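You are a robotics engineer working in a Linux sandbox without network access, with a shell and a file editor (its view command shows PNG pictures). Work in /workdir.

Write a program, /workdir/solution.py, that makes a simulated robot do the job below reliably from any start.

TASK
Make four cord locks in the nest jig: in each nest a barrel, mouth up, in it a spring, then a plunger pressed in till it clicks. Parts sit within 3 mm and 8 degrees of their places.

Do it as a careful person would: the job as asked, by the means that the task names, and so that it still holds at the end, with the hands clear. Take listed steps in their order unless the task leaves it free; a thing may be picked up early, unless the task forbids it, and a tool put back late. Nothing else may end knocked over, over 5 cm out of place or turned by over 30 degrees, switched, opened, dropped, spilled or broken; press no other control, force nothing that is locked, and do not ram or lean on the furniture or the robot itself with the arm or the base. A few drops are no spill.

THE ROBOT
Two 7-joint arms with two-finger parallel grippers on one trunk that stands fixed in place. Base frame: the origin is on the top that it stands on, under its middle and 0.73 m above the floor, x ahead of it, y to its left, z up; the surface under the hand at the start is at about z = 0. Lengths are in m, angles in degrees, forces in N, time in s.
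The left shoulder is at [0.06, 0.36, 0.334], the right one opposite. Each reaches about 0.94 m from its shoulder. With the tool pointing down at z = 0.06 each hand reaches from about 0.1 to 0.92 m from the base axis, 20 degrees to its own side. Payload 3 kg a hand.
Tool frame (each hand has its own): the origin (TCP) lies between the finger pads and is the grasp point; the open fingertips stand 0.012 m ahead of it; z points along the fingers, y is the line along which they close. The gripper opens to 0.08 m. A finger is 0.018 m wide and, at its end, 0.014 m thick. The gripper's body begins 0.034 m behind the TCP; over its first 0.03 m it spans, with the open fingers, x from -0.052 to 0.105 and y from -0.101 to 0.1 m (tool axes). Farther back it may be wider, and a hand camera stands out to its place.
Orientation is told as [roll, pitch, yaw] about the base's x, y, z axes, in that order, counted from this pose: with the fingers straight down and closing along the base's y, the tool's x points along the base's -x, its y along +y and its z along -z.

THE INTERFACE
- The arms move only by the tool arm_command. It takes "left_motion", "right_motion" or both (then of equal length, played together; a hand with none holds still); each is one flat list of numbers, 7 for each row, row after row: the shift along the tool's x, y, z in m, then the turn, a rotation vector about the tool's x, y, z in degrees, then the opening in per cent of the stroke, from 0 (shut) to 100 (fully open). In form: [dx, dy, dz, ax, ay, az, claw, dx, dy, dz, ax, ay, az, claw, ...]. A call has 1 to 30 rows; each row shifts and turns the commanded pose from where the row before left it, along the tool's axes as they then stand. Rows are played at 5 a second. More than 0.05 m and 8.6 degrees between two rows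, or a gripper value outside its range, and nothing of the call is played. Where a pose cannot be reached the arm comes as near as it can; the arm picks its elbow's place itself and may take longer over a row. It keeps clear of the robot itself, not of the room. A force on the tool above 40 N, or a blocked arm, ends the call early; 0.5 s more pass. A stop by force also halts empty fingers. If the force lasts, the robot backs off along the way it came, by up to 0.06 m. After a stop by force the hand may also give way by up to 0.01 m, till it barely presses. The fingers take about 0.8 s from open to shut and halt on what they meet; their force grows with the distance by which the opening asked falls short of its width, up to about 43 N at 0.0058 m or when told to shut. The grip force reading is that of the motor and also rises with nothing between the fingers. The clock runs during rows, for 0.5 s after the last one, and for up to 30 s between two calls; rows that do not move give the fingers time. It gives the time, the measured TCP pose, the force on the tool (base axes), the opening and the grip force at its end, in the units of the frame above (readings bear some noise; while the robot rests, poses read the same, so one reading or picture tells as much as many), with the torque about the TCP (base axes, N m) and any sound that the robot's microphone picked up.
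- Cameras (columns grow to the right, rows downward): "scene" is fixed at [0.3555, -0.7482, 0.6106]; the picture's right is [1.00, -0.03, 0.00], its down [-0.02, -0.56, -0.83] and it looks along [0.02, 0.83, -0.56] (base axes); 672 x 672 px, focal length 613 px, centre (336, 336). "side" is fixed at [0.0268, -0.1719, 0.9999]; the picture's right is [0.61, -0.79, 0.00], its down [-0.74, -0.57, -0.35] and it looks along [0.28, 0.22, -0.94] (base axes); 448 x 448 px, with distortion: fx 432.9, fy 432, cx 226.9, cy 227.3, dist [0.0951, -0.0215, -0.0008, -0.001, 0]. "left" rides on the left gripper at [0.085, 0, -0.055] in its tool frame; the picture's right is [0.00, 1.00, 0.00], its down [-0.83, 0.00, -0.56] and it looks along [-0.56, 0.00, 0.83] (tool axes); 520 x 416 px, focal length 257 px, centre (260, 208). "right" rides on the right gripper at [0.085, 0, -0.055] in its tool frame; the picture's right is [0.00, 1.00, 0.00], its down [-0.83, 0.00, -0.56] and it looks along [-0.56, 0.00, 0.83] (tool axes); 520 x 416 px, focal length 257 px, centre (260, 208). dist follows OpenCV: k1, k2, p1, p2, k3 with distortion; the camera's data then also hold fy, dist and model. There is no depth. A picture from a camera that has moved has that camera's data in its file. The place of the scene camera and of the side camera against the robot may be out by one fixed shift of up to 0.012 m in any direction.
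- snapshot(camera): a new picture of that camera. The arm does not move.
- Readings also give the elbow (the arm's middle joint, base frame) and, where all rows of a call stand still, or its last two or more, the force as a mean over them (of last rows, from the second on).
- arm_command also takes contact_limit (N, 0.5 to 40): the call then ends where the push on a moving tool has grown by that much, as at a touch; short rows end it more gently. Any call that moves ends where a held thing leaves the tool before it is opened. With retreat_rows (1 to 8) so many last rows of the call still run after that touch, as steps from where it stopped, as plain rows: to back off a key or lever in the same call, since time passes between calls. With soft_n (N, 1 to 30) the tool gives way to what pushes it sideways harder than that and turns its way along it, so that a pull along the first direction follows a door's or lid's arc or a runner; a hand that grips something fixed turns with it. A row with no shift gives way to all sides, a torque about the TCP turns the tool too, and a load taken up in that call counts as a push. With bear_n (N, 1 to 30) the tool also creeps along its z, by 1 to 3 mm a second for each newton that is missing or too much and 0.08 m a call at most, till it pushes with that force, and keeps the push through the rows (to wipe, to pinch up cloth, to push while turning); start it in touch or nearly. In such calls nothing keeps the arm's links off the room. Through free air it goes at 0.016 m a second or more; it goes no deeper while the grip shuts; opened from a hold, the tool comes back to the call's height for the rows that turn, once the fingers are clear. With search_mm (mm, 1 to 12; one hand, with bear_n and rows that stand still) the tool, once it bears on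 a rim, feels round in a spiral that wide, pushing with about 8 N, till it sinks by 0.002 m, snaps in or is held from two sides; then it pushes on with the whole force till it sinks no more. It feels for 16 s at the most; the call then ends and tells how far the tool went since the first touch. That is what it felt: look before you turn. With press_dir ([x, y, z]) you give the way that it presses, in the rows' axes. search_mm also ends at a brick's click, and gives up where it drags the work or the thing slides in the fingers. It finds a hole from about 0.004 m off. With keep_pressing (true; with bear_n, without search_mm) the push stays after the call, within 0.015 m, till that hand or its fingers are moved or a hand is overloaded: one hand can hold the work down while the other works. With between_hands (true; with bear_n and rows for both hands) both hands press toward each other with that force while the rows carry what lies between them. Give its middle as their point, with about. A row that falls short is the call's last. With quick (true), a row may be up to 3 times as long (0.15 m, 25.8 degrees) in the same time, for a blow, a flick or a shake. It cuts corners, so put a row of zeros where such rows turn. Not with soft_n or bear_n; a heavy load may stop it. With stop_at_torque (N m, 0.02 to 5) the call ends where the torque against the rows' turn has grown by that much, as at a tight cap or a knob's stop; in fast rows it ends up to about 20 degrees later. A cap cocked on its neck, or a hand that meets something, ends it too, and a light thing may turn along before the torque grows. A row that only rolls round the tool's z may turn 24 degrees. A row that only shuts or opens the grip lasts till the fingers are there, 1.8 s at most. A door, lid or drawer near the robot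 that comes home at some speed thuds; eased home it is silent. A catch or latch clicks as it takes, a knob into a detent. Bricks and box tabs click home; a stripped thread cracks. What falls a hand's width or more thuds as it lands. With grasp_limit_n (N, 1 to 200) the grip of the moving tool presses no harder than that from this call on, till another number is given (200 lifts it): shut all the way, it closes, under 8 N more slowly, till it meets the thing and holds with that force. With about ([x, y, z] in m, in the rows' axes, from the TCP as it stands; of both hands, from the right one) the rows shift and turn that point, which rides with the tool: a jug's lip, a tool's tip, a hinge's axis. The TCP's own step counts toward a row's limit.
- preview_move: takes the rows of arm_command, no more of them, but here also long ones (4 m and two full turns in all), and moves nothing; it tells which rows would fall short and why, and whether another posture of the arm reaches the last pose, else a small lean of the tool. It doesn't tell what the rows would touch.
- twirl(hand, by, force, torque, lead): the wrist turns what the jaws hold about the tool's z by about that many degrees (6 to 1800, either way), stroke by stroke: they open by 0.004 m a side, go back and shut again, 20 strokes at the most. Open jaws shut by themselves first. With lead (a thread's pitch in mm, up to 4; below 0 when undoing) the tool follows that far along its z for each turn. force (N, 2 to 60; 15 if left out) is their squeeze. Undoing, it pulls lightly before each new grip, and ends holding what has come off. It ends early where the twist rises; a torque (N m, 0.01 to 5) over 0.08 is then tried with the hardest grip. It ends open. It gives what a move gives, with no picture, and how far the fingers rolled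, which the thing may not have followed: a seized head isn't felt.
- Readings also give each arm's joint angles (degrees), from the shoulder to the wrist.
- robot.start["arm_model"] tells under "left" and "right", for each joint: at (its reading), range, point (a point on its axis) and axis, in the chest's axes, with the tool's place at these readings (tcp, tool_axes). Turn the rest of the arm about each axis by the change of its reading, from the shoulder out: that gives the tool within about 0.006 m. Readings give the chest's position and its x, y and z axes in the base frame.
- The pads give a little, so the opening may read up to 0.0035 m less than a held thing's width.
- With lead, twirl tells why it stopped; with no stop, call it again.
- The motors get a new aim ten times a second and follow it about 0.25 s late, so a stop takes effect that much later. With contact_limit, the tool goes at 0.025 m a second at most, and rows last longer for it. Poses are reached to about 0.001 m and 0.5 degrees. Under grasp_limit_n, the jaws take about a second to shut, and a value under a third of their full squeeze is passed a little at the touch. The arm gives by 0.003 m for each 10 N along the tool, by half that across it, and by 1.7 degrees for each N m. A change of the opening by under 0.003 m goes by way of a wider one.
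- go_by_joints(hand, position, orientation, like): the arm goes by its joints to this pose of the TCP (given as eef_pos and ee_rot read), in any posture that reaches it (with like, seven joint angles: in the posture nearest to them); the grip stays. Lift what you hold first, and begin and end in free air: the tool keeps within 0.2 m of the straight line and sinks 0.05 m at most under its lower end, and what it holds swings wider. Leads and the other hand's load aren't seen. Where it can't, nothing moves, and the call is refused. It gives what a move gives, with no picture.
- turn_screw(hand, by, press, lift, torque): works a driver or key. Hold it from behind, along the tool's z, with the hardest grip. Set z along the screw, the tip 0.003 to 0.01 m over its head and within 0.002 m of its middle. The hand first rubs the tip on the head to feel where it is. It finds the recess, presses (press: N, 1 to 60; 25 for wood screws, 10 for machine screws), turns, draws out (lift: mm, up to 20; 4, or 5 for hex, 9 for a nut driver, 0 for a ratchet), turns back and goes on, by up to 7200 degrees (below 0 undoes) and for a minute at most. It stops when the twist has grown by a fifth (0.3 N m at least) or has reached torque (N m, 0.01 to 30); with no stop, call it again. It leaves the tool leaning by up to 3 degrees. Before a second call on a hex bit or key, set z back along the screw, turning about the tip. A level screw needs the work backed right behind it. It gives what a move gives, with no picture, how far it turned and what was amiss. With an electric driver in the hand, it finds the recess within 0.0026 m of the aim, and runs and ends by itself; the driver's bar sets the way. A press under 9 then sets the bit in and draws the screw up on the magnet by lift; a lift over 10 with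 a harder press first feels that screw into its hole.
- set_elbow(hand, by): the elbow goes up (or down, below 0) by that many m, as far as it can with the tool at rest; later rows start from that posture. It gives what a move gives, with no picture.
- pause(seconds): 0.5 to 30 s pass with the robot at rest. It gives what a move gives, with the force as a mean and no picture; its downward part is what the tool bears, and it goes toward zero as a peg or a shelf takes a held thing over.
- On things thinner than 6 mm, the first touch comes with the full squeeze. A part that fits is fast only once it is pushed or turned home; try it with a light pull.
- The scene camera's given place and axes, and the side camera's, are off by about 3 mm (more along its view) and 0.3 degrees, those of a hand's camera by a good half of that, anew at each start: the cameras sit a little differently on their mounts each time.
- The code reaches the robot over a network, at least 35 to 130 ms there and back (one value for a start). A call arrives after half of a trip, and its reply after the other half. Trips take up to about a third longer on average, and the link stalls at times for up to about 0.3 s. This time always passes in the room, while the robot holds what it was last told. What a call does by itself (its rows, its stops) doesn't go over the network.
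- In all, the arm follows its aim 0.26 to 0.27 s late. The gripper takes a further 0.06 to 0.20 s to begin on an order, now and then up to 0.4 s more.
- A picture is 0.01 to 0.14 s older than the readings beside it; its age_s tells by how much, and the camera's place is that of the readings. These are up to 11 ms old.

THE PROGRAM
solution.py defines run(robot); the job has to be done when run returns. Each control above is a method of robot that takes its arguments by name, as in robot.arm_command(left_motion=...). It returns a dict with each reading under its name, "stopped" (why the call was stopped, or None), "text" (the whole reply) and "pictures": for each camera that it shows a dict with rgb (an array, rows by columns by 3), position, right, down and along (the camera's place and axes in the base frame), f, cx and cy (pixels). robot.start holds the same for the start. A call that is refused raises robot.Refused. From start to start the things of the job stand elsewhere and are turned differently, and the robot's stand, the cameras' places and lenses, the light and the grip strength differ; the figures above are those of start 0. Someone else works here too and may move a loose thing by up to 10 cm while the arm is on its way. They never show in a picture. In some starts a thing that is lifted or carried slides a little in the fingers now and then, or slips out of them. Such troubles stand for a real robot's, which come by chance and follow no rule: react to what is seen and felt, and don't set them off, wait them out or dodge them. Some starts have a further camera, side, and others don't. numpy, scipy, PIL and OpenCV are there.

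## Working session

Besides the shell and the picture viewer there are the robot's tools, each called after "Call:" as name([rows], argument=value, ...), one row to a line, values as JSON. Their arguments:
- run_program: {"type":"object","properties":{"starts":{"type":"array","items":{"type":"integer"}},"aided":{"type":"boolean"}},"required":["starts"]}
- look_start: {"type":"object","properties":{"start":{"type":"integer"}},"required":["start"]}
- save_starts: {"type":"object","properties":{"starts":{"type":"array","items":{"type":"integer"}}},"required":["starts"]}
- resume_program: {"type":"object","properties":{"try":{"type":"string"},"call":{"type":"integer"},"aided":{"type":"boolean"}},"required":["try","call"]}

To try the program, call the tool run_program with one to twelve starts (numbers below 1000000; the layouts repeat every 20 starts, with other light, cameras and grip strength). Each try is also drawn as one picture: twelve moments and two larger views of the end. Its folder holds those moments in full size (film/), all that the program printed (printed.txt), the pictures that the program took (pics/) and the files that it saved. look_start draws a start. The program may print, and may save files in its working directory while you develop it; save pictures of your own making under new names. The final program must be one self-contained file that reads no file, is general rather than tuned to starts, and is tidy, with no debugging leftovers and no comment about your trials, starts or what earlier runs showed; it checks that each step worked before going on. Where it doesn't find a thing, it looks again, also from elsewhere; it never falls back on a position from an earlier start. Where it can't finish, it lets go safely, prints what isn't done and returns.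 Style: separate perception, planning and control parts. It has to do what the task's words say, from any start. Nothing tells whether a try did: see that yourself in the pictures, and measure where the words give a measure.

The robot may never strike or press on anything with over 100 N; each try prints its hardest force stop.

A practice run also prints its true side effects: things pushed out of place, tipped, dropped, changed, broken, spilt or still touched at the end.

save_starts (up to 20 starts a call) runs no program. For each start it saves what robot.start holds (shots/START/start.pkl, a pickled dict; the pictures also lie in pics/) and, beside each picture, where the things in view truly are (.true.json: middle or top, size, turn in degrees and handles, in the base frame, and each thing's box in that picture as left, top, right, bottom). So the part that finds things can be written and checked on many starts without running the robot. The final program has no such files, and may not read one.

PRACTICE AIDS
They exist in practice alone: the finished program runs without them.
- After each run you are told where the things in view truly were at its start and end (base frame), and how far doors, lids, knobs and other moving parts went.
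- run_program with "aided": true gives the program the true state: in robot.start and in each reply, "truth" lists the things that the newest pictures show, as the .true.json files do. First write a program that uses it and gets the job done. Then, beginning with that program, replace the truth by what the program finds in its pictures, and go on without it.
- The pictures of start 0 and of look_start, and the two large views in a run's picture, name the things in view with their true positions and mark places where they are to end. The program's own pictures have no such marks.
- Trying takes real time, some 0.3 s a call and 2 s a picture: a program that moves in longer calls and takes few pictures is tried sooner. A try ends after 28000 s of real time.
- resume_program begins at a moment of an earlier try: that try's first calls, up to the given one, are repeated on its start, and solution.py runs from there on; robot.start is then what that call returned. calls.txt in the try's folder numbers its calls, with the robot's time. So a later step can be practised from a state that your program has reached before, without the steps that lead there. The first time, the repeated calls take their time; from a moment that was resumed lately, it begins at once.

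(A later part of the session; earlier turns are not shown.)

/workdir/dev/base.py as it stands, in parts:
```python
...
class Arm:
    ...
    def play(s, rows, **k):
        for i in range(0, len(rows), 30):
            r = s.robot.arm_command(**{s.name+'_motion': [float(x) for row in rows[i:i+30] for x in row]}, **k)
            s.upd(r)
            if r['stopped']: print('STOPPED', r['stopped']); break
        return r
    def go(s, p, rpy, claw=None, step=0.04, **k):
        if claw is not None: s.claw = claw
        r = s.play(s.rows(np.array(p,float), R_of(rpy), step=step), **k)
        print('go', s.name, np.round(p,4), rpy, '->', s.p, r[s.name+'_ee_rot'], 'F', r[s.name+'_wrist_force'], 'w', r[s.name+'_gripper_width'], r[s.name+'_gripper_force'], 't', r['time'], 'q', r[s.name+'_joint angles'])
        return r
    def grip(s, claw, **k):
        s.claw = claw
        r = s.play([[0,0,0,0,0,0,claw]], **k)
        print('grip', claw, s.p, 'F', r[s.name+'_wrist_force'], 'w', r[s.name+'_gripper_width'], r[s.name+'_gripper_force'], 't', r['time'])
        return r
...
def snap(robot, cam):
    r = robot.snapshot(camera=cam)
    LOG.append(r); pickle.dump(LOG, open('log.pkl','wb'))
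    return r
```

View /workdir/v/a.png

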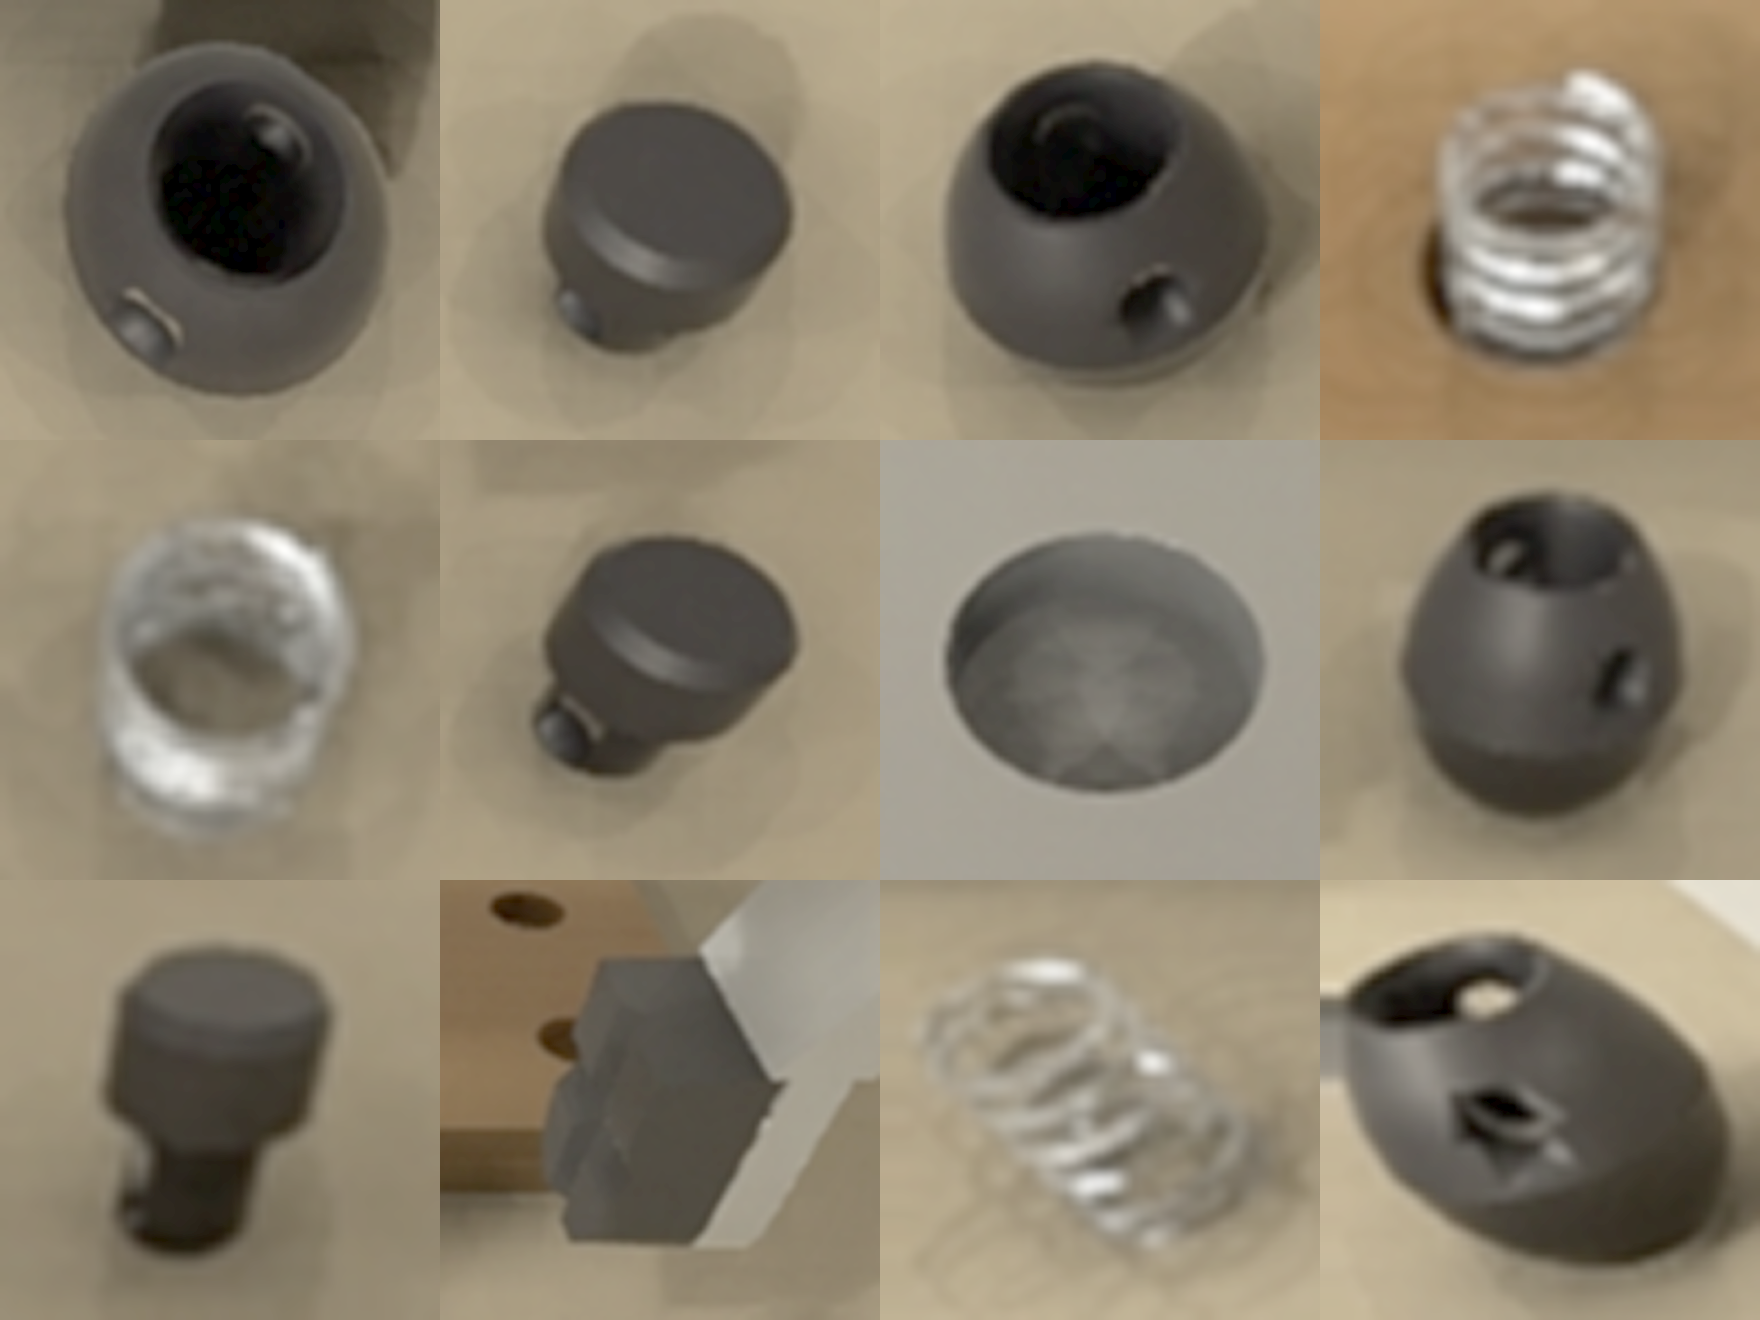

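```bash
cd /workdir; cat > dev/t1.py <<'EOF'
import pickle,numpy as np,cv2
from scipy.optimize import least_squares
from scipy.ndimage import map_coordinates
L=pickle.load(open('runs/002_start0/log.pkl','rb'))
P=[l['pictures']['right'] for l in L]
def proj(p,X):
    d=(X-p['position'])@np.array([p['right'],p['down'],p['along']]).T
    return d[...,:2]/d[...,2:]*p['f']+[p['cx']-.5,p['cy']-.5]
def back(p,uv,z):
    d=np.array([(uv[0]+.5-p['cx'])/p['f'],(uv[1]+.5-p['cy'])/p['f'],1])@np.array([p['right'],p['down'],p['along']])
    return p['position']+d*(z-p['position'][2])/d[2]
obs={0:[(353,140),(393,140),(434,140),(475,140)],1:[(241,242),(320,242),(399,242),(478,242)],2:[(198,269),(320,269),(443,269),(566,269)]}
for k in range(4):
    r=least_squares(lambda X:np.concatenate([proj(P[i],X)-(np.array(obs[i][k])+.5)/1.25+.5 for i in obs]),[.3,0,0]); print(r.x,r.fun.round(1))
for i in (1,2):
  for uv in {1:[(188,197),(538,197),(510,283),(206,283)],2:[(104,199),(150,326),(619,326)]}[i]: print(back(P[i],np.array(uv)/1.25,0.02))
for uv in [(154,189),(570,189),(535,277),(180,277)]: print(back(P[1],np.array(uv)/1.25,0.005))
for p in P: print({k:v for k,v in p.items() if k!='rgb'})
names={}
for l in L:
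    for t in l['truth']: names[t['name']]=t
for t in names.values(): print(t)
EOF
python3 dev/t1.py
cat dev/base.py > solution.py; cat >> solution.py <<'EOF'
def run(robot):
    t0=time.time()
    A = Arm(robot,'right')
    A.go([0.6,-0.22,0.33],[0,0,0])
    A.go([0.33,-0.05,0.33],[0,0,0])
    A.go([0.33,-0.02,0.08],[0,0,0])
    def t(rows,**k):
        p=A.p.copy(); r=A.play([[*x,A.claw] for x in rows],**k)
        print(np.round(np.sum(rows,0)*[-1000,1000,-1000,1,1,1],2),len(rows),k,'d',np.round((A.p-p)*1000,1),'p',np.round(A.p*1000,1),r['right_ee_rot'],r['time'],r['right_wrist_force'])
    Z=[0]*6
    for i in range(3): t([Z])
    t([Z]*5)
    for d in (.0003,.001,.003,.01):
      for ax in (0,1):
        for s in (1,1,-1,-1):
            v=[0]*6; v[ax]=s*d; t([v]); 
    for s in (1,-1,1,-1):
        t([[0,0,s*.005,0,0,0]]*4); t([Z])
    for s in (1,-1,1,-1):
        t([[0,0,s*.005,0,0,0]]*4+[Z]*3)
    for s in (1,-1,1,-1):
        t([[0,0,s*.02,0,0,0]],contact_limit=5)
    print(robot.preview_move(right_motion=[0.2,-0.2,0,0,0,0,100]))
    print(robot.preview_move(right_motion=[0,0,0,0,0,180,100]))
    print(time.time()-t0)
    for c in (100,60,30,0):
        A.grip(c); snap(robot,'right')
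    print(time.time()-t0)
    print('.'*2000)
EOF
```

```text
[ 0.30449419 -0.06636792  0.01835369] [-0.3 -0.4 -0.3 -0.1  0.3  0.2]
[ 0.30543866 -0.02151933  0.01679706] [-0.1 -0.  -0.5 -0.1  0.3  0.1]
[0.30554092 0.02431427 0.0165551 ] [-0.  -0.   0.1 -0.1 -0.   0.1]
[0.30488866 0.06938774 0.01749496] [-0.1 -0.3  0.3 -0.1 -0.2  0.2]
[ 0.276707   -0.08910212  0.02      ]
[0.27660615 0.09163047 0.02      ]
[0.33279403 0.09525744 0.02      ]
[ 0.33301956 -0.09137124  0.02      ]
[ 0.27623222 -0.08929098  0.02      ]
[ 0.33208667 -0.09168513  0.02      ]
[0.33175624 0.10103474 0.02      ]
[ 0.27827662 -0.11380625  0.005     ]
[0.27815876 0.11827661 0.005     ]
[0.33945738 0.12114636 0.005     ]
[ 0.33972981 -0.11468303  0.005     ]
{'position': array([ 0.2143, -0.0977,  0.3869]), 'right': array([1.e-04, 1.e+00, 4.e-04]), 'down': array([ 8.265e-01, -3.000e-04,  5.629e-01]), 'along': array([ 5.629e-01,  2.000e-04, -8.265e-01]), 'f': 256.8, 'cx': 260.0, 'cy': 208.0, 'age_s': 0.104}
{'position': array([ 0.2111, -0.0183,  0.1757]), 'right': array([ 2.0e-04,  1.0e+00, -1.8e-03]), 'down': array([8.307e-01, 8.000e-04, 5.568e-01]), 'along': array([ 0.5568, -0.0016, -0.8307]), 'f': 256.8, 'cx': 260.0, 'cy': 208.0, 'age_s': 0.087}
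{'position': array([ 0.2357, -0.02  ,  0.1143]), 'right': array([-1.e-03,  1.e+00, -7.e-04]), 'down': array([0.8303, 0.0012, 0.5572]), 'along': array([ 0.5572, -0.    , -0.8303]), 'f': 256.8, 'cx': 260.0, 'cy': 208.0, 'age_s': 0.095}
{'position': array([ 0.3247, -0.0579,  0.1072]), 'right': array([-1.6e-03,  1.0e+00, -6.0e-04]), 'down': array([0.8289, 0.0016, 0.5594]), 'along': array([ 5.594e-01,  3.000e-04, -8.289e-01]), 'f': 256.8, 'cx': 260.0, 'cy': 208.0, 'age_s': 0.091}
{'position': array([ 0.2459, -0.1743,  0.1043]), 'right': array([0.0052, 1.    , 0.0057]), 'down': array([ 0.8264, -0.0076,  0.5631]), 'along': array([ 0.5631,  0.0018, -0.8264]), 'f': 256.8, 'cx': 260.0, 'cy': 208.0, 'age_s': 0.112}
{'position': array([ 0.1157, -0.1472,  0.1066]), 'right': array([-0.0012,  1.    , -0.0018]), 'down': array([0.8299, 0.002 , 0.5579]), 'along': array([ 5.579e-01, -8.000e-04, -8.299e-01]), 'f': 256.8, 'cx': 260.0, 'cy': 208.0, 'age_s': 0.097}
{'position': array([0.3221, 0.071 , 0.233 ]), 'right': array([ 5.e-03,  1.e+00, -5.e-04]), 'down': array([ 0.656 , -0.0028,  0.7548]), 'along': array([ 0.7548, -0.0042, -0.656 ]), 'f': 256.8, 'cx': 260.0, 'cy': 208.0, 'age_s': 0.098}
{'name': 'big ball barrel', 'centre': [0.207, 0.052, 0.012], 'size': [0.026, 0.025, 0.023], 'yaw': 166.0, 'tilt': 0, 'foot_top_z': [0.0, 0.023]}
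{'name': 'short steel spring', 'centre': [0.427, 0.07, 0.003], 'size': [0.01, 0.01, 0.007], 'yaw': 121.0, 'tilt': 0, 'foot_top_z': [0.0, 0.007]}
{'name': 'big plunger', 'centre': [0.454, -0.23, 0.01], 'size': [0.018, 0.018, 0.019], 'yaw': -85.0, 'tilt': 0, 'foot_top_z': [0.0, 0.019]}
{'name': 'set of cord locks leaflet', 'centre': [0.559, 0.074, 0.133], 'size': [0.42, 0.193, 0.265], 'yaw': -89.0, 'tilt': 0, 'foot_top_z': [0.0, 0.265]}
{'name': 'spring and plunger holder', 'centre': [0.33, -0.195, 0.006], 'size': [0.084, 0.156, 0.011], 'yaw': -90.0, 'tilt': 0, 'foot_top_z': [0.0, 0.011]}
{'name': 'short steel spring coils', 'centre': [0.145, -0.155, 0.01], 'moves': 'slides', 'axis': [0.0, 0.0, -1.0], 'now': 0.0, 'shut_open': [0.0, 0.007]}
{'name': 'red barrel tray', 'centre': [0.315, 0.195, 0.006], 'size': [0.1, 0.15, 0.011], 'yaw': -90.0, 'tilt': 0, 'foot_top_z': [0.0, 0.011]}
{'name': 'spacer sleeve', 'centre': [0.375, -0.34, 0.038], 'size': [0.022, 0.022, 0.075], 'yaw': 90.0, 'tilt': 0, 'foot_top_z': [0.0, 0.075]}
{'name': 'black thumb nut', 'centre': [0.27, -0.34, 0.008], 'size': [0.03, 0.03, 0.015], 'yaw': 90.0, 'tilt': 0, 'foot_top_z': [0.0, 0.015]}
```

Call:
run_program(starts=[0], aided=true)

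```text
start 0: the program ran to its end; ended at 61 s after 65 calls; force stops 0; side effects: none; picture: runs/003_start0/film.png
truly, at the start (base frame, m): big ball barrel middle [0.164, -0.046, 0.012], turned 107.0 degrees; big ball barrel middle [0.389, -0.036, 0.012], turned -152.0 degrees; big ball barrel middle [0.255, -0.036, 0.012], turned -39.0 degrees; short steel spring middle [0.427, 0.07, 0.003], turned 121.0 degrees; big ball barrel middle [0.207, 0.052, 0.012], turned 166.0 degrees; big plunger middle [0.182, -0.113, 0.01], turned -10.0 degrees; big plunger middle [0.385, -0.096, 0.01], turned 121.0 degrees; big plunger middle [0.196, -0.223, 0.01], turned -63.0 degrees; big plunger middle [0.454, -0.23, 0.01], turned -85.0 degrees; set of cord locks leaflet middle [0.559, 0.074, 0.133], turned -89.0 degrees; short steel spring coils middle [0.427, 0.07, 0.01], slid to 0.0 (shut 0.0, open 0.007); red barrel tray middle [0.315, 0.195, 0.006], turned -90.0 degrees; spacer sleeve middle [0.375, -0.34, 0.038], turned 90.0 degrees; palm press leaflet middle [0.554, -0.54, 0.133], turned -90.0 degrees; spacer sleeve middle [0.375, -0.4, 0.038], turned 90.0 degrees; spring and plunger holder middle [0.33, -0.195, 0.006], turned -90.0 degrees
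truly, at the end (base frame, m): big ball barrel middle [0.164, -0.046, 0.012], turned 107.0 degrees; big ball barrel middle [0.389, -0.036, 0.012], turned -152.0 degrees; big ball barrel middle [0.255, -0.036, 0.012], turned -39.0 degrees; short steel spring middle [0.427, 0.07, 0.003], turned 121.0 degrees; big ball barrel middle [0.207, 0.052, 0.012], turned 166.0 degrees; big plunger middle [0.182, -0.113, 0.01], turned -10.0 degrees; big plunger middle [0.385, -0.096, 0.01], turned 121.0 degrees; big plunger middle [0.196, -0.223, 0.01], turned -63.0 degrees; big plunger middle [0.454, -0.23, 0.01], turned -85.0 degrees; short steel spring coils middle [0.427, 0.07, 0.01], slid to 0.0 (shut 0.0, open 0.007); spring and plunger holder middle [0.33, -0.195, 0.006], turned -90.0 degrees; red barrel tray middle [0.315, 0.195, 0.006], turned -90.0 degrees; short steel spring coils middle [0.145, -0.155, 0.01], slid to 0.0 (shut 0.0, open 0.007); set of cord locks leaflet middle [0.559, 0.074, 0.133], turned -89.0 degrees; spacer sleeve middle [0.375, -0.34, 0.038], turned 90.0 degrees; black thumb nut middle [0.27, -0.34, 0.008], turned 90.0 degrees
truly, parts that move: short steel spring coils slides from 0 (shut) to 7 (open) mm: 0 at the start, 0 to 0 on the way, 0 at the end
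0.075]}, {'name': 'black thumb nut', 'centre': [0.27, -0.34, 0.008], 'size': [0.03, 0.03, 0.015], 'yaw': 90.0, 'tilt': 0, 'foot_top_z': [0.0, 0.015]}], 'pictures': {}}
26.894465923309326
grip 100 [ 0.3279 -0.0198  0.0797] F [-0.8, -0.8, 0.5] w 0.0799 0.1 t 57.5
grip 60 [ 0.3279 -0.0198  0.0796] F [-0.6, -0.3, 0.1] w 0.048 0.0 t 58.8
grip 30 [ 0.3279 -0.0197  0.0796] F [-0.4, 0.2, -0.3] w 0.0236 0.0 t 60.0
grip 0 [ 0.3279 -0.0197  0.0796] F [-0.7, -0.7, -0.6] w 0.0 32.9 t 61.2
30.28702974319458
.............................................................................................................................................................................................................................................................................................................................................................................................................................................................................................................................................................................................................................................................................................................................................................................................................................................................................................................................................................................................................................................................................................................................................................................................................................................................................................................................................................................................................................................................................................................................................................................................................................................................................................................................................................................................................................................................................................................................................................................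...................................................................................................
```

```bash
cd /workdir; cut -c1-600 $(ls -d runs/* | tail -1)/printed.txt | grep -v '^\.\.\.'
```

```text
go right [ 0.6  -0.22  0.33] [0, 0, 0] -> [ 0.6011 -0.2209  0.3291] [0.0, -0.1, 0.0] F [-0.6, -0.7, -0.7] w 0.0799 0.0 t 1.2 q [9.6, 2.0, 4.8, 116.5, -0.2, 61.4, 14.6]
go right [ 0.33 -0.05  0.33] [0, 0, 0] -> [ 0.3297 -0.0503  0.3309] [-0.1, -0.2, -0.1] F [-0.7, 0.4, 0.9] w 0.0799 0.0 t 3.6 q [25.0, -25.7, 22.4, 143.2, 10.7, 61.2, 40.3]
go right [ 0.33 -0.02  0.08] [0, 0, 0] -> [ 0.3277 -0.0187  0.0811] [0.1, 0.3, -0.1] F [-1.1, 0.0, 0.0] w 0.0799 0.2 t 5.6 q [24.4, 13.3, 24.4, 149.2, -15.7, 19.5, 63.1]
[0 0 0 0 0 0] 1 {} d [ 0.1 -0.2 -0.1] p [327.8 -18.9  81. ] [0.2, 0.3, -0.1] 6.3 [0.4, 0.2, 0.3]
[0 0 0 0 0 0] 1 {} d [0. 0. 0.] p [327.8 -18.9  81. ] [0.2, 0.3, -0.1] 7.1 [-0.1, 0.3, 0.1]
[0 0 0 0 0 0] 1 {} d [0. 0. 0.] p [327.8 -18.9  81. ] [0.2, 0.3, -0.1] 7.9 [0.4, 0.2, -1.2]
[0 0 0 0 0 0] 5 {} d [0. 0. 0.] p [327.8 -18.9  81. ] [0.2, 0.3, -0.1] 9.5 [1.1, -0.4, -0.2]
[-0.3  0.  -0.   0.   0.   0. ] 1 {} d [0. 0. 0.] p [327.8 -18.9  81. ] [0.2, 0.3, -0.1] 10.3 [0.8, -0.1, -0.3]
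[-0.3  0.  -0.   0.   0.   0. ] 1 {} d [-1.   0.2  0.1] p [326.8 -18.7  81.1] [0.2, 0.3, -0.1] 11.1 [-0.5, -0.7, -0.6]
[ 0.3  0.  -0.   0.   0.   0. ] 1 {} d [ 0.9 -0.3 -0.3] p [327.7 -19.   80.8] [0.2, 0.3, -0.1] 11.8 [0.8, 0.5, -0.2]
[ 0.3  0.  -0.   0.   0.   0. ] 1 {} d [-0.1  0.   0. ] p [327.6 -19.   80.8] [0.2, 0.3, -0.1] 12.6 [-0.6, -0.2, 0.4]
[-0.   0.3 -0.   0.   0.   0. ] 1 {} d [0. 0. 0.] p [327.6 -19.   80.8] [0.2, 0.3, -0.1] 13.4 [-0.2, 0.6, 0.2]
[-0.   0.3 -0.   0.   0.   0. ] 1 {} d [0. 0. 0.] p [327.6 -19.   80.8] [0.2, 0.3, -0.1] 14.2 [0.0, -0.8, -0.6]
[-0.  -0.3 -0.   0.   0.   0. ] 1 {} d [0. 0. 0.] p [327.6 -19.   80.8] [0.2, 0.3, -0.1] 15.0 [-0.2, 0.9, -0.2]
[-0.  -0.3 -0.   0.   0.   0. ] 1 {} d [0. 0. 0.] p [327.6 -19.   80.8] [0.2, 0.3, -0.1] 15.7 [0.3, -0.3, -0.4]
[-1.  0. -0.  0.  0.  0.] 1 {} d [-1.2  0.   0. ] p [326.4 -19.   80.8] [0.2, 0.3, -0.1] 16.5 [0.1, -0.3, -0.4]
[-1.  0. -0.  0.  0.  0.] 1 {} d [-1.   0.3  0.2] p [325.4 -18.7  81. ] [0.2, 0.3, -0.1] 17.3 [-0.1, 0.5, 0.5]
[ 1.  0. -0.  0.  0.  0.] 1 {} d [ 1.1 -0.3  0. ] p [326.5 -19.   81. ] [0.2, 0.3, -0.1] 18.1 [0.5, 0.3, -0.3]
[ 1.  0. -0.  0.  0.  0.] 1 {} d [ 1.1 -0.2 -0.2] p [327.6 -19.2  80.8] [0.2, 0.3, -0.1] 18.9 [-0.4, 0.5, 0.1]
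[-0.  1. -0.  0.  0.  0.] 1 {} d [ 0.1  1.7 -0.1] p [327.7 -17.5  80.7] [0.2, 0.3, -0.1] 19.6 [1.2, 0.5, 1.2]
[-0.  1. -0.  0.  0.  0.] 1 {} d [-0.1  1.   0.1] p [327.6 -16.5  80.8] [0.2, 0.3, -0.1] 20.4 [0.1, 0.5, -0.2]
[-0. -1. -0.  0.  0.  0.] 1 {} d [ 0.2 -0.9  0. ] p [327.8 -17.4  80.8] [0.2, 0.3, -0.1] 21.2 [-0.2, -0.4, -0.2]
[-0. -1. -0.  0.  0.  0.] 1 {} d [-0.2 -1.1  0. ] p [327.6 -18.5  80.8] [0.2, 0.3, -0.1] 22.0 [-0.6, -0.4, 0.4]
[-3.  0. -0.  0.  0.  0.] 1 {} d [-2.6  0.   0. ] p [325.  -18.5  80.8] [0.2, 0.3, -0.1] 22.8 [0.3, -0.6, 0.0]
[-3.  0. -0.  0.  0.  0.] 1 {} d [-3.4  0.1  0.7] p [321.6 -18.4  81.5] [0.2, 0.3, 0.0] 23.6 [-1.5, 0.1, 1.1]
[ 3.  0. -0.  0.  0.  0.] 1 {} d [ 3.1 -0.1 -0.4] p [324.7 -18.5  81.1] [0.2, 0.3, -0.1] 24.4 [-0.7, -0.9, 0.0]
[ 3.  0. -0.  0.  0.  0.] 1 {} d [ 3.3 -0.2 -0.1] p [328.  -18.7  81. ] [0.2, 0.3, -0.1] 25.1 [-0.4, 0.0, 0.1]
[-0.  3. -0.  0.  0.  0.] 1 {} d [0.2 2.7 0. ] p [328.2 -16.   81. ] [0.1, 0.3, -0.1] 25.9 [0.1, 0.2, 0.4]
[-0.  3. -0.  0.  0.  0.] 1 {} d [-0.1  3.   0. ] p [328.1 -13.   81. ] [0.1, 0.3, 0.0] 26.7 [0.4, 0.0, 0.7]
[-0. -3. -0.  0.  0.  0.] 1 {} d [-0.3 -3.3 -1.2] p [327.8 -16.3  79.8] [0.2, 0.3, -0.1] 27.5 [-0.3, -0.2, 0.1]
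[-0. -3. -0.  0.  0.  0.] 1 {} d [ 0.2 -3.2  0.3] p [328.  -19.5  80.1] [0.2, 0.3, -0.1] 28.3 [-0.5, 0.4, 0.6]
[-10.   0.  -0.   0.   0.   0.] 1 {} d [-9.5  0.4  0.1] p [318.5 -19.1  80.2] [0.2, 0.3, 0.0] 29.1 [-0.1, -0.9, 0.2]
[-10.   0.  -0.   0.   0.   0.] 1 {} d [-10.1   0.    1.1] p [308.4 -19.1  81.3] [0.2, 0.2, -0.1] 29.8 [-0.9, -0.2, 0.3]
[10.  0. -0.  0.  0.  0.] 1 {} d [10.  -0.6 -0.5] p [318.4 -19.7  80.8] [0.1, 0.4, -0.1] 30.6 [0.9, 0.6, -0.1]
[10.  0. -0.  0.  0.  0.] 1 {} d [ 9.5  0.6 -1.3] p [327.9 -19.1  79.5] [0.2, 0.3, -0.1] 31.4 [0.2, 0.8, 0.0]
[-0. 10. -0.  0.  0.  0.] 1 {} d [-0.8 10.5  1.1] p [327.1  -8.6  80.6] [0.1, 0.3, 0.0] 32.2 [0.1, -0.5, 0.2]
[-0. 10. -0.  0.  0.  0.] 1 {} d [ 0.7  9.  -0.1] p [327.8   0.4  80.5] [0.1, 0.3, -0.1] 33.0 [-0.8, -0.2, -0.7]
[ -0. -10.  -0.   0.   0.   0.] 1 {} d [-0.6 -9.1  0.1] p [327.2  -8.7  80.6] [0.2, 0.3, 0.0] 33.7 [0.4, -0.2, 0.6]
[ -0. -10.  -0.   0.   0.   0.] 1 {} d [ -0.1 -10.8  -0.2] p [327.1 -19.5  80.4] [0.2, 0.3, -0.1] 34.5 [-0.4, 0.6, -0.2]
[ -0.   0. -20.   0.   0.   0.] 4 {} d [  1.5   0.6 -20.6] p [328.6 -18.9  59.8] [0.2, 0.3, 0.0] 35.9 [-0.3, -0.4, -0.2]
[0 0 0 0 0 0] 1 {} d [-0.1 -0.1  0.2] p [328.5 -19.   60. ] [0.2, 0.3, -0.1] 36.7 [-0.5, -0.2, 0.0]
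[-0.  0. 20.  0.  0.  0.] 4 {} d [ 0.7 -0.3 20.4] p [329.2 -19.3  80.4] [0.2, 0.3, -0.1] 38.1 [0.1, -0.1, -0.4]
[0 0 0 0 0 0] 1 {} d [-0.2  0.1 -0.2] p [329.  -19.2  80.2] [0.2, 0.3, -0.1] 38.9 [0.3, 0.5, -0.1]
[ -0.   0. -20.   0.   0.   0.] 4 {} d [ -1.6   0.7 -19.8] p [327.4 -18.5  60.4] [0.1, 0.3, 0.0] 40.2 [-1.3, 0.2, 0.4]
[0 0 0 0 0 0] 1 {} d [-0.1 -0.1  0.1] p [327.3 -18.6  60.5] [0.2, 0.3, -0.1] 41.0 [-0.5, 0.6, -0.8]
[-0.  0. 20.  0.  0.  0.] 4 {} d [ 1.1  0.2 19.2] p [328.4 -18.4  79.7] [0.2, 0.3, -0.1] 42.4 [0.8, -0.1, 0.2]
[0 0 0 0 0 0] 1 {} d [ 0.   0.  -0.1] p [328.4 -18.4  79.6] [0.2, 0.3, -0.1] 43.2 [0.1, 0.1, -0.4]
[ -0.   0. -20.   0.   0.   0.] 7 {} d [ -1.3  -0.4 -19. ] p [327.1 -18.8  60.6] [0.2, 0.3, -0.1] 45.2 [0.2, -0.8, -0.1]
[-0.  0. 20.  0.  0.  0.] 7 {} d [ 1.1  0.1 19.4] p [328.2 -18.7  80. ] [0.2, 0.3, -0.1] 47.1 [0.0, -0.1, -0.1]
[ -0.   0. -20.   0.   0.   0.] 7 {} d [ -0.1   0.6 -19.2] p [328.1 -18.1  60.8] [0.2, 0.3, 0.0] 49.1 [0.0, -0.2, -0.4]
[-0.  0. 20.  0.  0.  0.] 7 {} d [-0.7 -0.1 19.6] p [327.4 -18.2  80.4] [0.2, 0.3, -0.1] 51.1 [0.1, -0.6, -0.1]
[ -0.   0. -20.   0.   0.   0.] 1 {'contact_limit': 5} d [  0.   -0.5 -20. ] p [327.4 -18.7  60.4] [0.2, 0.3, 0.0] 52.5 [-0.3, -0.7, 0.1]
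[-0.  0. 20.  0.  0.  0.] 1 {'contact_limit': 5} d [-0.4  0.1 20. ] p [327.  -18.6  80.4] [0.2, 0.3, -0.1] 53.9 [0.1, 0.2, -0.6]
[ -0.   0. -20.   0.   0.   0.] 1 {'contact_limit': 5} d [  0.9  -0.7 -20.7] p [327.9 -19.3  59.7] [0.2, 0.3, 0.0] 55.2 [0.0, 0.3, 0.5]
[-0.  0. 20.  0.  0.  0.] 1 {'contact_limit': 5} d [ 0.  -0.4 20.2] p [327.9 -19.7  79.9] [0.2, 0.3, -0.1] 56.6 [-0.1, -0.1, -0.8]
{'stopped': None, 'text': 'right hand would fall short: row 1 (row 1: joint 4 at its end (1 is at the shoulder); short by 0.099 m and 0.0 degrees; no clear posture reaches the last pose from here)', 'right hand would fall short': 'row 1 (row 1: joint 4 at its end (1 is at the shoulder); short by 0.099 m and 0.0 degrees; no clear posture reaches the last pose from here)', 'truth': [{'name': 'big ball barrel', 'centre': [0.164, -0.046, 0.012], 'size': [0.026, 0.025, 0.023], 'yaw': 107.0, 'tilt': 0, 'foot_top_z': [0.0, 0.023]}, {'name': 'big ball barrel', 'centre': [0.389, -0.036, 0.012], 'size':
{'stopped': None, 'text': "right hand would fall short: row 1 (row 1: the arm would meet the robot's body; short by 0.0 m and 64.0 degrees; another posture of the arm reaches the last pose)", 'right hand would fall short': "row 1 (row 1: the arm would meet the robot's body; short by 0.0 m and 64.0 degrees; another posture of the arm reaches the last pose)", 'truth': [{'name': 'big ball barrel', 'centre': [0.164, -0.046, 0.012], 'size': [0.026, 0.025, 0.023], 'yaw': 107.0, 'tilt': 0, 'foot_top_z': [0.0, 0.023]}, {'name': 'big ball barrel', 'centre': [0.389, -0.036, 0.012], 'size': [0.026, 0.025
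26.894465923309326
grip 100 [ 0.3279 -0.0198  0.0797] F [-0.8, -0.8, 0.5] w 0.0799 0.1 t 57.5
grip 60 [ 0.3279 -0.0198  0.0796] F [-0.6, -0.3, 0.1] w 0.048 0.0 t 58.8
grip 30 [ 0.3279 -0.0197  0.0796] F [-0.4, 0.2, -0.3] w 0.0236 0.0 t 60.0
grip 0 [ 0.3279 -0.0197  0.0796] F [-0.7, -0.7, -0.6] w 0.0 32.9 t 61.2
30.28702974319458
```

```bash
cd /workdir; cat > dev/base.py <<'EOF'
import numpy as np, pickle, time
from scipy.spatial.transform import Rotation as Rot
DOWN = np.diag([-1.0, 1.0, -1.0])
_f=open('out.txt','w')
def print(*a):
    _f.write(' '.join(map(str,a))+'\n'); _f.flush()
def R_of(rpy):
    return Rot.from_euler('xyz', rpy, degrees=True).as_matrix() @ DOWN
STD=('time','left_','right_','chest','right joints','left joints')
class Arm:
    def __init__(s, robot, name):
        s.robot, s.name = robot, name
        s.upd(robot.start); s.claw = 100*min(1,s.r[name+'_gripper_width']/0.08); s.sync()
    def sync(s): s.cp, s.cR = s.p.copy(), s.R.copy()
    def upd(s, r):
        s.r = r
        s.p = np.array(r[s.name+'_eef_pos']); s.R = R_of(r[s.name+'_ee_rot'])
    def rows(s, p, R, step=0.04, ang=8.0):
        p0, R0 = s.cp, s.cR
        rv = Rot.from_matrix(R0.T @ R).as_rotvec()
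        n = max(1, int(np.ceil(max(np.linalg.norm(p-p0)/step, np.degrees(np.linalg.norm(rv))/ang))))
        out = []
        for i in range(n):
            Ri = R0 @ Rot.from_rotvec(rv*i/n).as_matrix()
            out.append([*(Ri.T @ (p-p0)/n), *np.degrees(rv/n), s.claw])
        s.cp, s.cR = p, R
        return out
    def play(s, rows, **k):
        for i in range(0, len(rows), 30):
            r = s.robot.arm_command(**{s.name+'_motion': [float(x) for row in rows[i:i+30] for x in row]}, **k)
            s.upd(r)
            if r['stopped'] or 'bear_n' in k: s.sync(); break
        return r
    def show(s,*a):
        r=s.r
        print(s.name[0],*a,'->', (s.p*1000).round(1), r[s.name+'_ee_rot'], 'F', r[s.name+'_wrist_force'], 'w', r[s.name+'_gripper_width'], r[s.name+'_gripper_force'], 't', r['time'], r['stopped'] or '', [l for l in r['text'].split('\n') if not l.startswith(STD)] or '')
    def go(s, p, rpy, claw=None, step=0.04, fine=False, **k):
        if claw is not None: s.claw = claw
        p=np.array(p,float)
        r = s.play(s.rows(p, R_of(rpy), step=step), **k)
        for i in range(4 if fine else 0):
            if np.linalg.norm(p-s.p)<0.0005: break
            r = s.play(s.rows(s.cp+p-s.p, s.cR))
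        s.show('go',(p*1000).round(1),rpy,k or '')
        return r
    def by(s,d,step=0.04,**k):
        r=s.play(s.rows(s.cp+d,s.cR,step=step),**k); s.show('by',np.array(d)*1000,k or ''); return r
    def joints(s,p,rpy,**k):
        s.upd(s.robot.go_by_joints(hand=s.name,position=list(map(float,p)),orientation=list(map(float,rpy)),**k)); s.cp,s.cR=np.array(p,float),R_of(rpy); s.show('joints',p,rpy,s.r[s.name+'_joint angles'])
    def grip(s, claw, **k):
        s.claw = claw
        r = s.play([[0,0,0,0,0,0,claw]], **k)
        s.show('grip',claw,k or '')
        return r
LOG=[]
def snap(robot, cam, near=None):
    r = robot.snapshot(camera=cam)
    LOG.append(r); pickle.dump(LOG, open('log.pkl','wb'))
    if near is not None:
        for t in r['truth']:
            if np.linalg.norm(np.array(t['centre'][:2])-near[:2])<0.03: print('     T',t['name'],t['centre'],t.get('yaw'),t.get('tilt'),t.get('foot_top_z'),t.get('now'))
    return r
EOF
cat dev/base.py > solution.py; cat >> solution.py <<'EOF'
def run(robot):
    A = Arm(robot,'right'); B=Arm(robot,'left')
    O=[0,0,0]
    A.go([0.6,-0.22,0.33],O); A.go([0.36,-0.12,0.33],O)
    B.go([0.45,0.3,0.33],O); B.go([0.305,0.25,0.2],[0,0,-90]); B.go([0.305,0.10,0.075],[0,-35,-90])
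    N=np.array([0.305,-0.0675,0])
    up=lambda p,z:[p[0],p[1],z]
    def look(n): snap(robot,'left'); snap(robot,'right',np.array(n))
    A.go(up(N+[0,0.0225,0],0.06),O,claw=0); look(N)
    A.by([0,0,-0.04],step=0.002,contact_limit=3); look(N); A.by([0,0,0.05])
    A.go([0.36,-0.065,0.06],O); A.go([0.36,-0.065,0.025],O); A.by([0,0,-0.025],step=0.001,contact_limit=3); A.by([0,0,0.05])
    b=[0.389,-0.036]
    A.go(up(b,0.06),O,claw=55); A.go(up(b,0.018),O,fine=True); A.grip(0,grasp_limit_n=15); look(b)
    A.go(up(b,0.06),O); A.go(up(N,0.06),O); A.go(up(N,0.042),O,fine=True); look(N)
    A.by([0,0,-0.025],step=0.001,contact_limit=3); look(N)
    A.grip(45); A.go(up(N,0.06),O); look(N)
    s=[0.311,-0.174]
    A.go(up(s,0.06),O,claw=30); A.go(up(s,0.0245),O,fine=True); A.grip(0,grasp_limit_n=6); look(s)
    A.go(up(s,0.07),O); A.go(up(N,0.07),O); A.go(up(N,0.055),O,fine=True); look(N)
    A.by([0,0,-0.02],step=0.001,contact_limit=2.5); look(N)
    A.grip(25); A.go(up(N,0.07),O); look(N)
    p=[0.385,-0.096]
    A.go(up(p,0.07),O,claw=45); A.go(up(p,0.023),O,fine=True); A.grip(0,grasp_limit_n=200); look(p)
    A.go(up(p,0.07),O); A.go(up(N,0.07),O); A.go(up(N,0.059),O,fine=True); look(N)
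    A.by([0,0,-0.02],step=0.001,contact_limit=3); look(N)
    for i in range(12):
        A.by([0,0,-0.001]); 
        if i%2: snap(robot,'right',N)
        if A.r['right_wrist_force'][2]>28: break
    look(N)
    A.grip(45); A.go(up(N,0.07),O); look(N)
EOF
```

```text
(no output)
```

Call:
run_program(starts=[0], aided=true)

```text
start 0: the program ran to its end; ended at 87 s after 105 calls; force stops 0; side effects: none; picture: runs/004_start0/film.png
truly, at the start (base frame, m): big ball barrel middle [0.164, -0.046, 0.012], turned 107.0 degrees; big ball barrel middle [0.389, -0.036, 0.012], turned -152.0 degrees; big ball barrel middle [0.255, -0.036, 0.012], turned -39.0 degrees; short steel spring middle [0.427, 0.07, 0.003], turned 121.0 degrees; big ball barrel middle [0.207, 0.052, 0.012], turned 166.0 degrees; big plunger middle [0.182, -0.113, 0.01], turned -10.0 degrees; big plunger middle [0.385, -0.096, 0.01], turned 121.0 degrees; big plunger middle [0.196, -0.223, 0.01], turned -63.0 degrees; big plunger middle [0.454, -0.23, 0.01], turned -85.0 degrees; set of cord locks leaflet middle [0.559, 0.074, 0.133], turned -89.0 degrees; short steel spring coils middle [0.427, 0.07, 0.01], slid to 0.0 (shut 0.0, open 0.007); red barrel tray middle [0.315, 0.195, 0.006], turned -90.0 degrees; spacer sleeve middle [0.375, -0.34, 0.038], turned 90.0 degrees; palm press leaflet middle [0.554, -0.54, 0.133], turned -90.0 degrees; spacer sleeve middle [0.375, -0.4, 0.038], turned 90.0 degrees; spring and plunger holder middle [0.33, -0.195, 0.006], turned -90.0 degrees
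truly, at the end (base frame, m): big ball barrel middle [0.164, -0.046, 0.012], turned 107.0 degrees; big ball barrel middle [0.306, -0.067, 0.02], turned -151.0 degrees; short steel spring middle [0.236, 0.097, 0.003], turned -158.0 degrees; big ball barrel middle [0.255, -0.036, 0.012], turned -39.0 degrees; short steel spring middle [0.427, 0.07, 0.003], turned 121.0 degrees; big ball barrel middle [0.207, 0.052, 0.012], turned 166.0 degrees; big plunger middle [0.182, -0.113, 0.01], turned -10.0 degrees; big plunger middle [0.306, -0.067, 0.033], turned 121.0 degrees; big plunger middle [0.196, -0.223, 0.01], turned -63.0 degrees; big plunger middle [0.454, -0.23, 0.01], turned -85.0 degrees; spring and plunger holder middle [0.33, -0.195, 0.006], turned -90.0 degrees; red barrel tray middle [0.315, 0.195, 0.006], turned -90.0 degrees; short steel spring coils middle [0.236, 0.097, 0.01], slid to 0.0 (shut 0.0, open 0.007); short steel spring coils middle [0.145, -0.155, 0.01], slid to 0.0 (shut 0.0, open 0.007); short steel spring coils middle [0.427, 0.07, 0.01], slid to 0.0 (shut 0.0, open 0.007); black thumb nut middle [0.27, -0.34, 0.008], turned 90.0 degrees
truly, parts that move: short steel spring coils slides from 0 (shut) to 7 (open) mm: 0 at the start, 0 to 0.4 on the way, 0 at the end
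```

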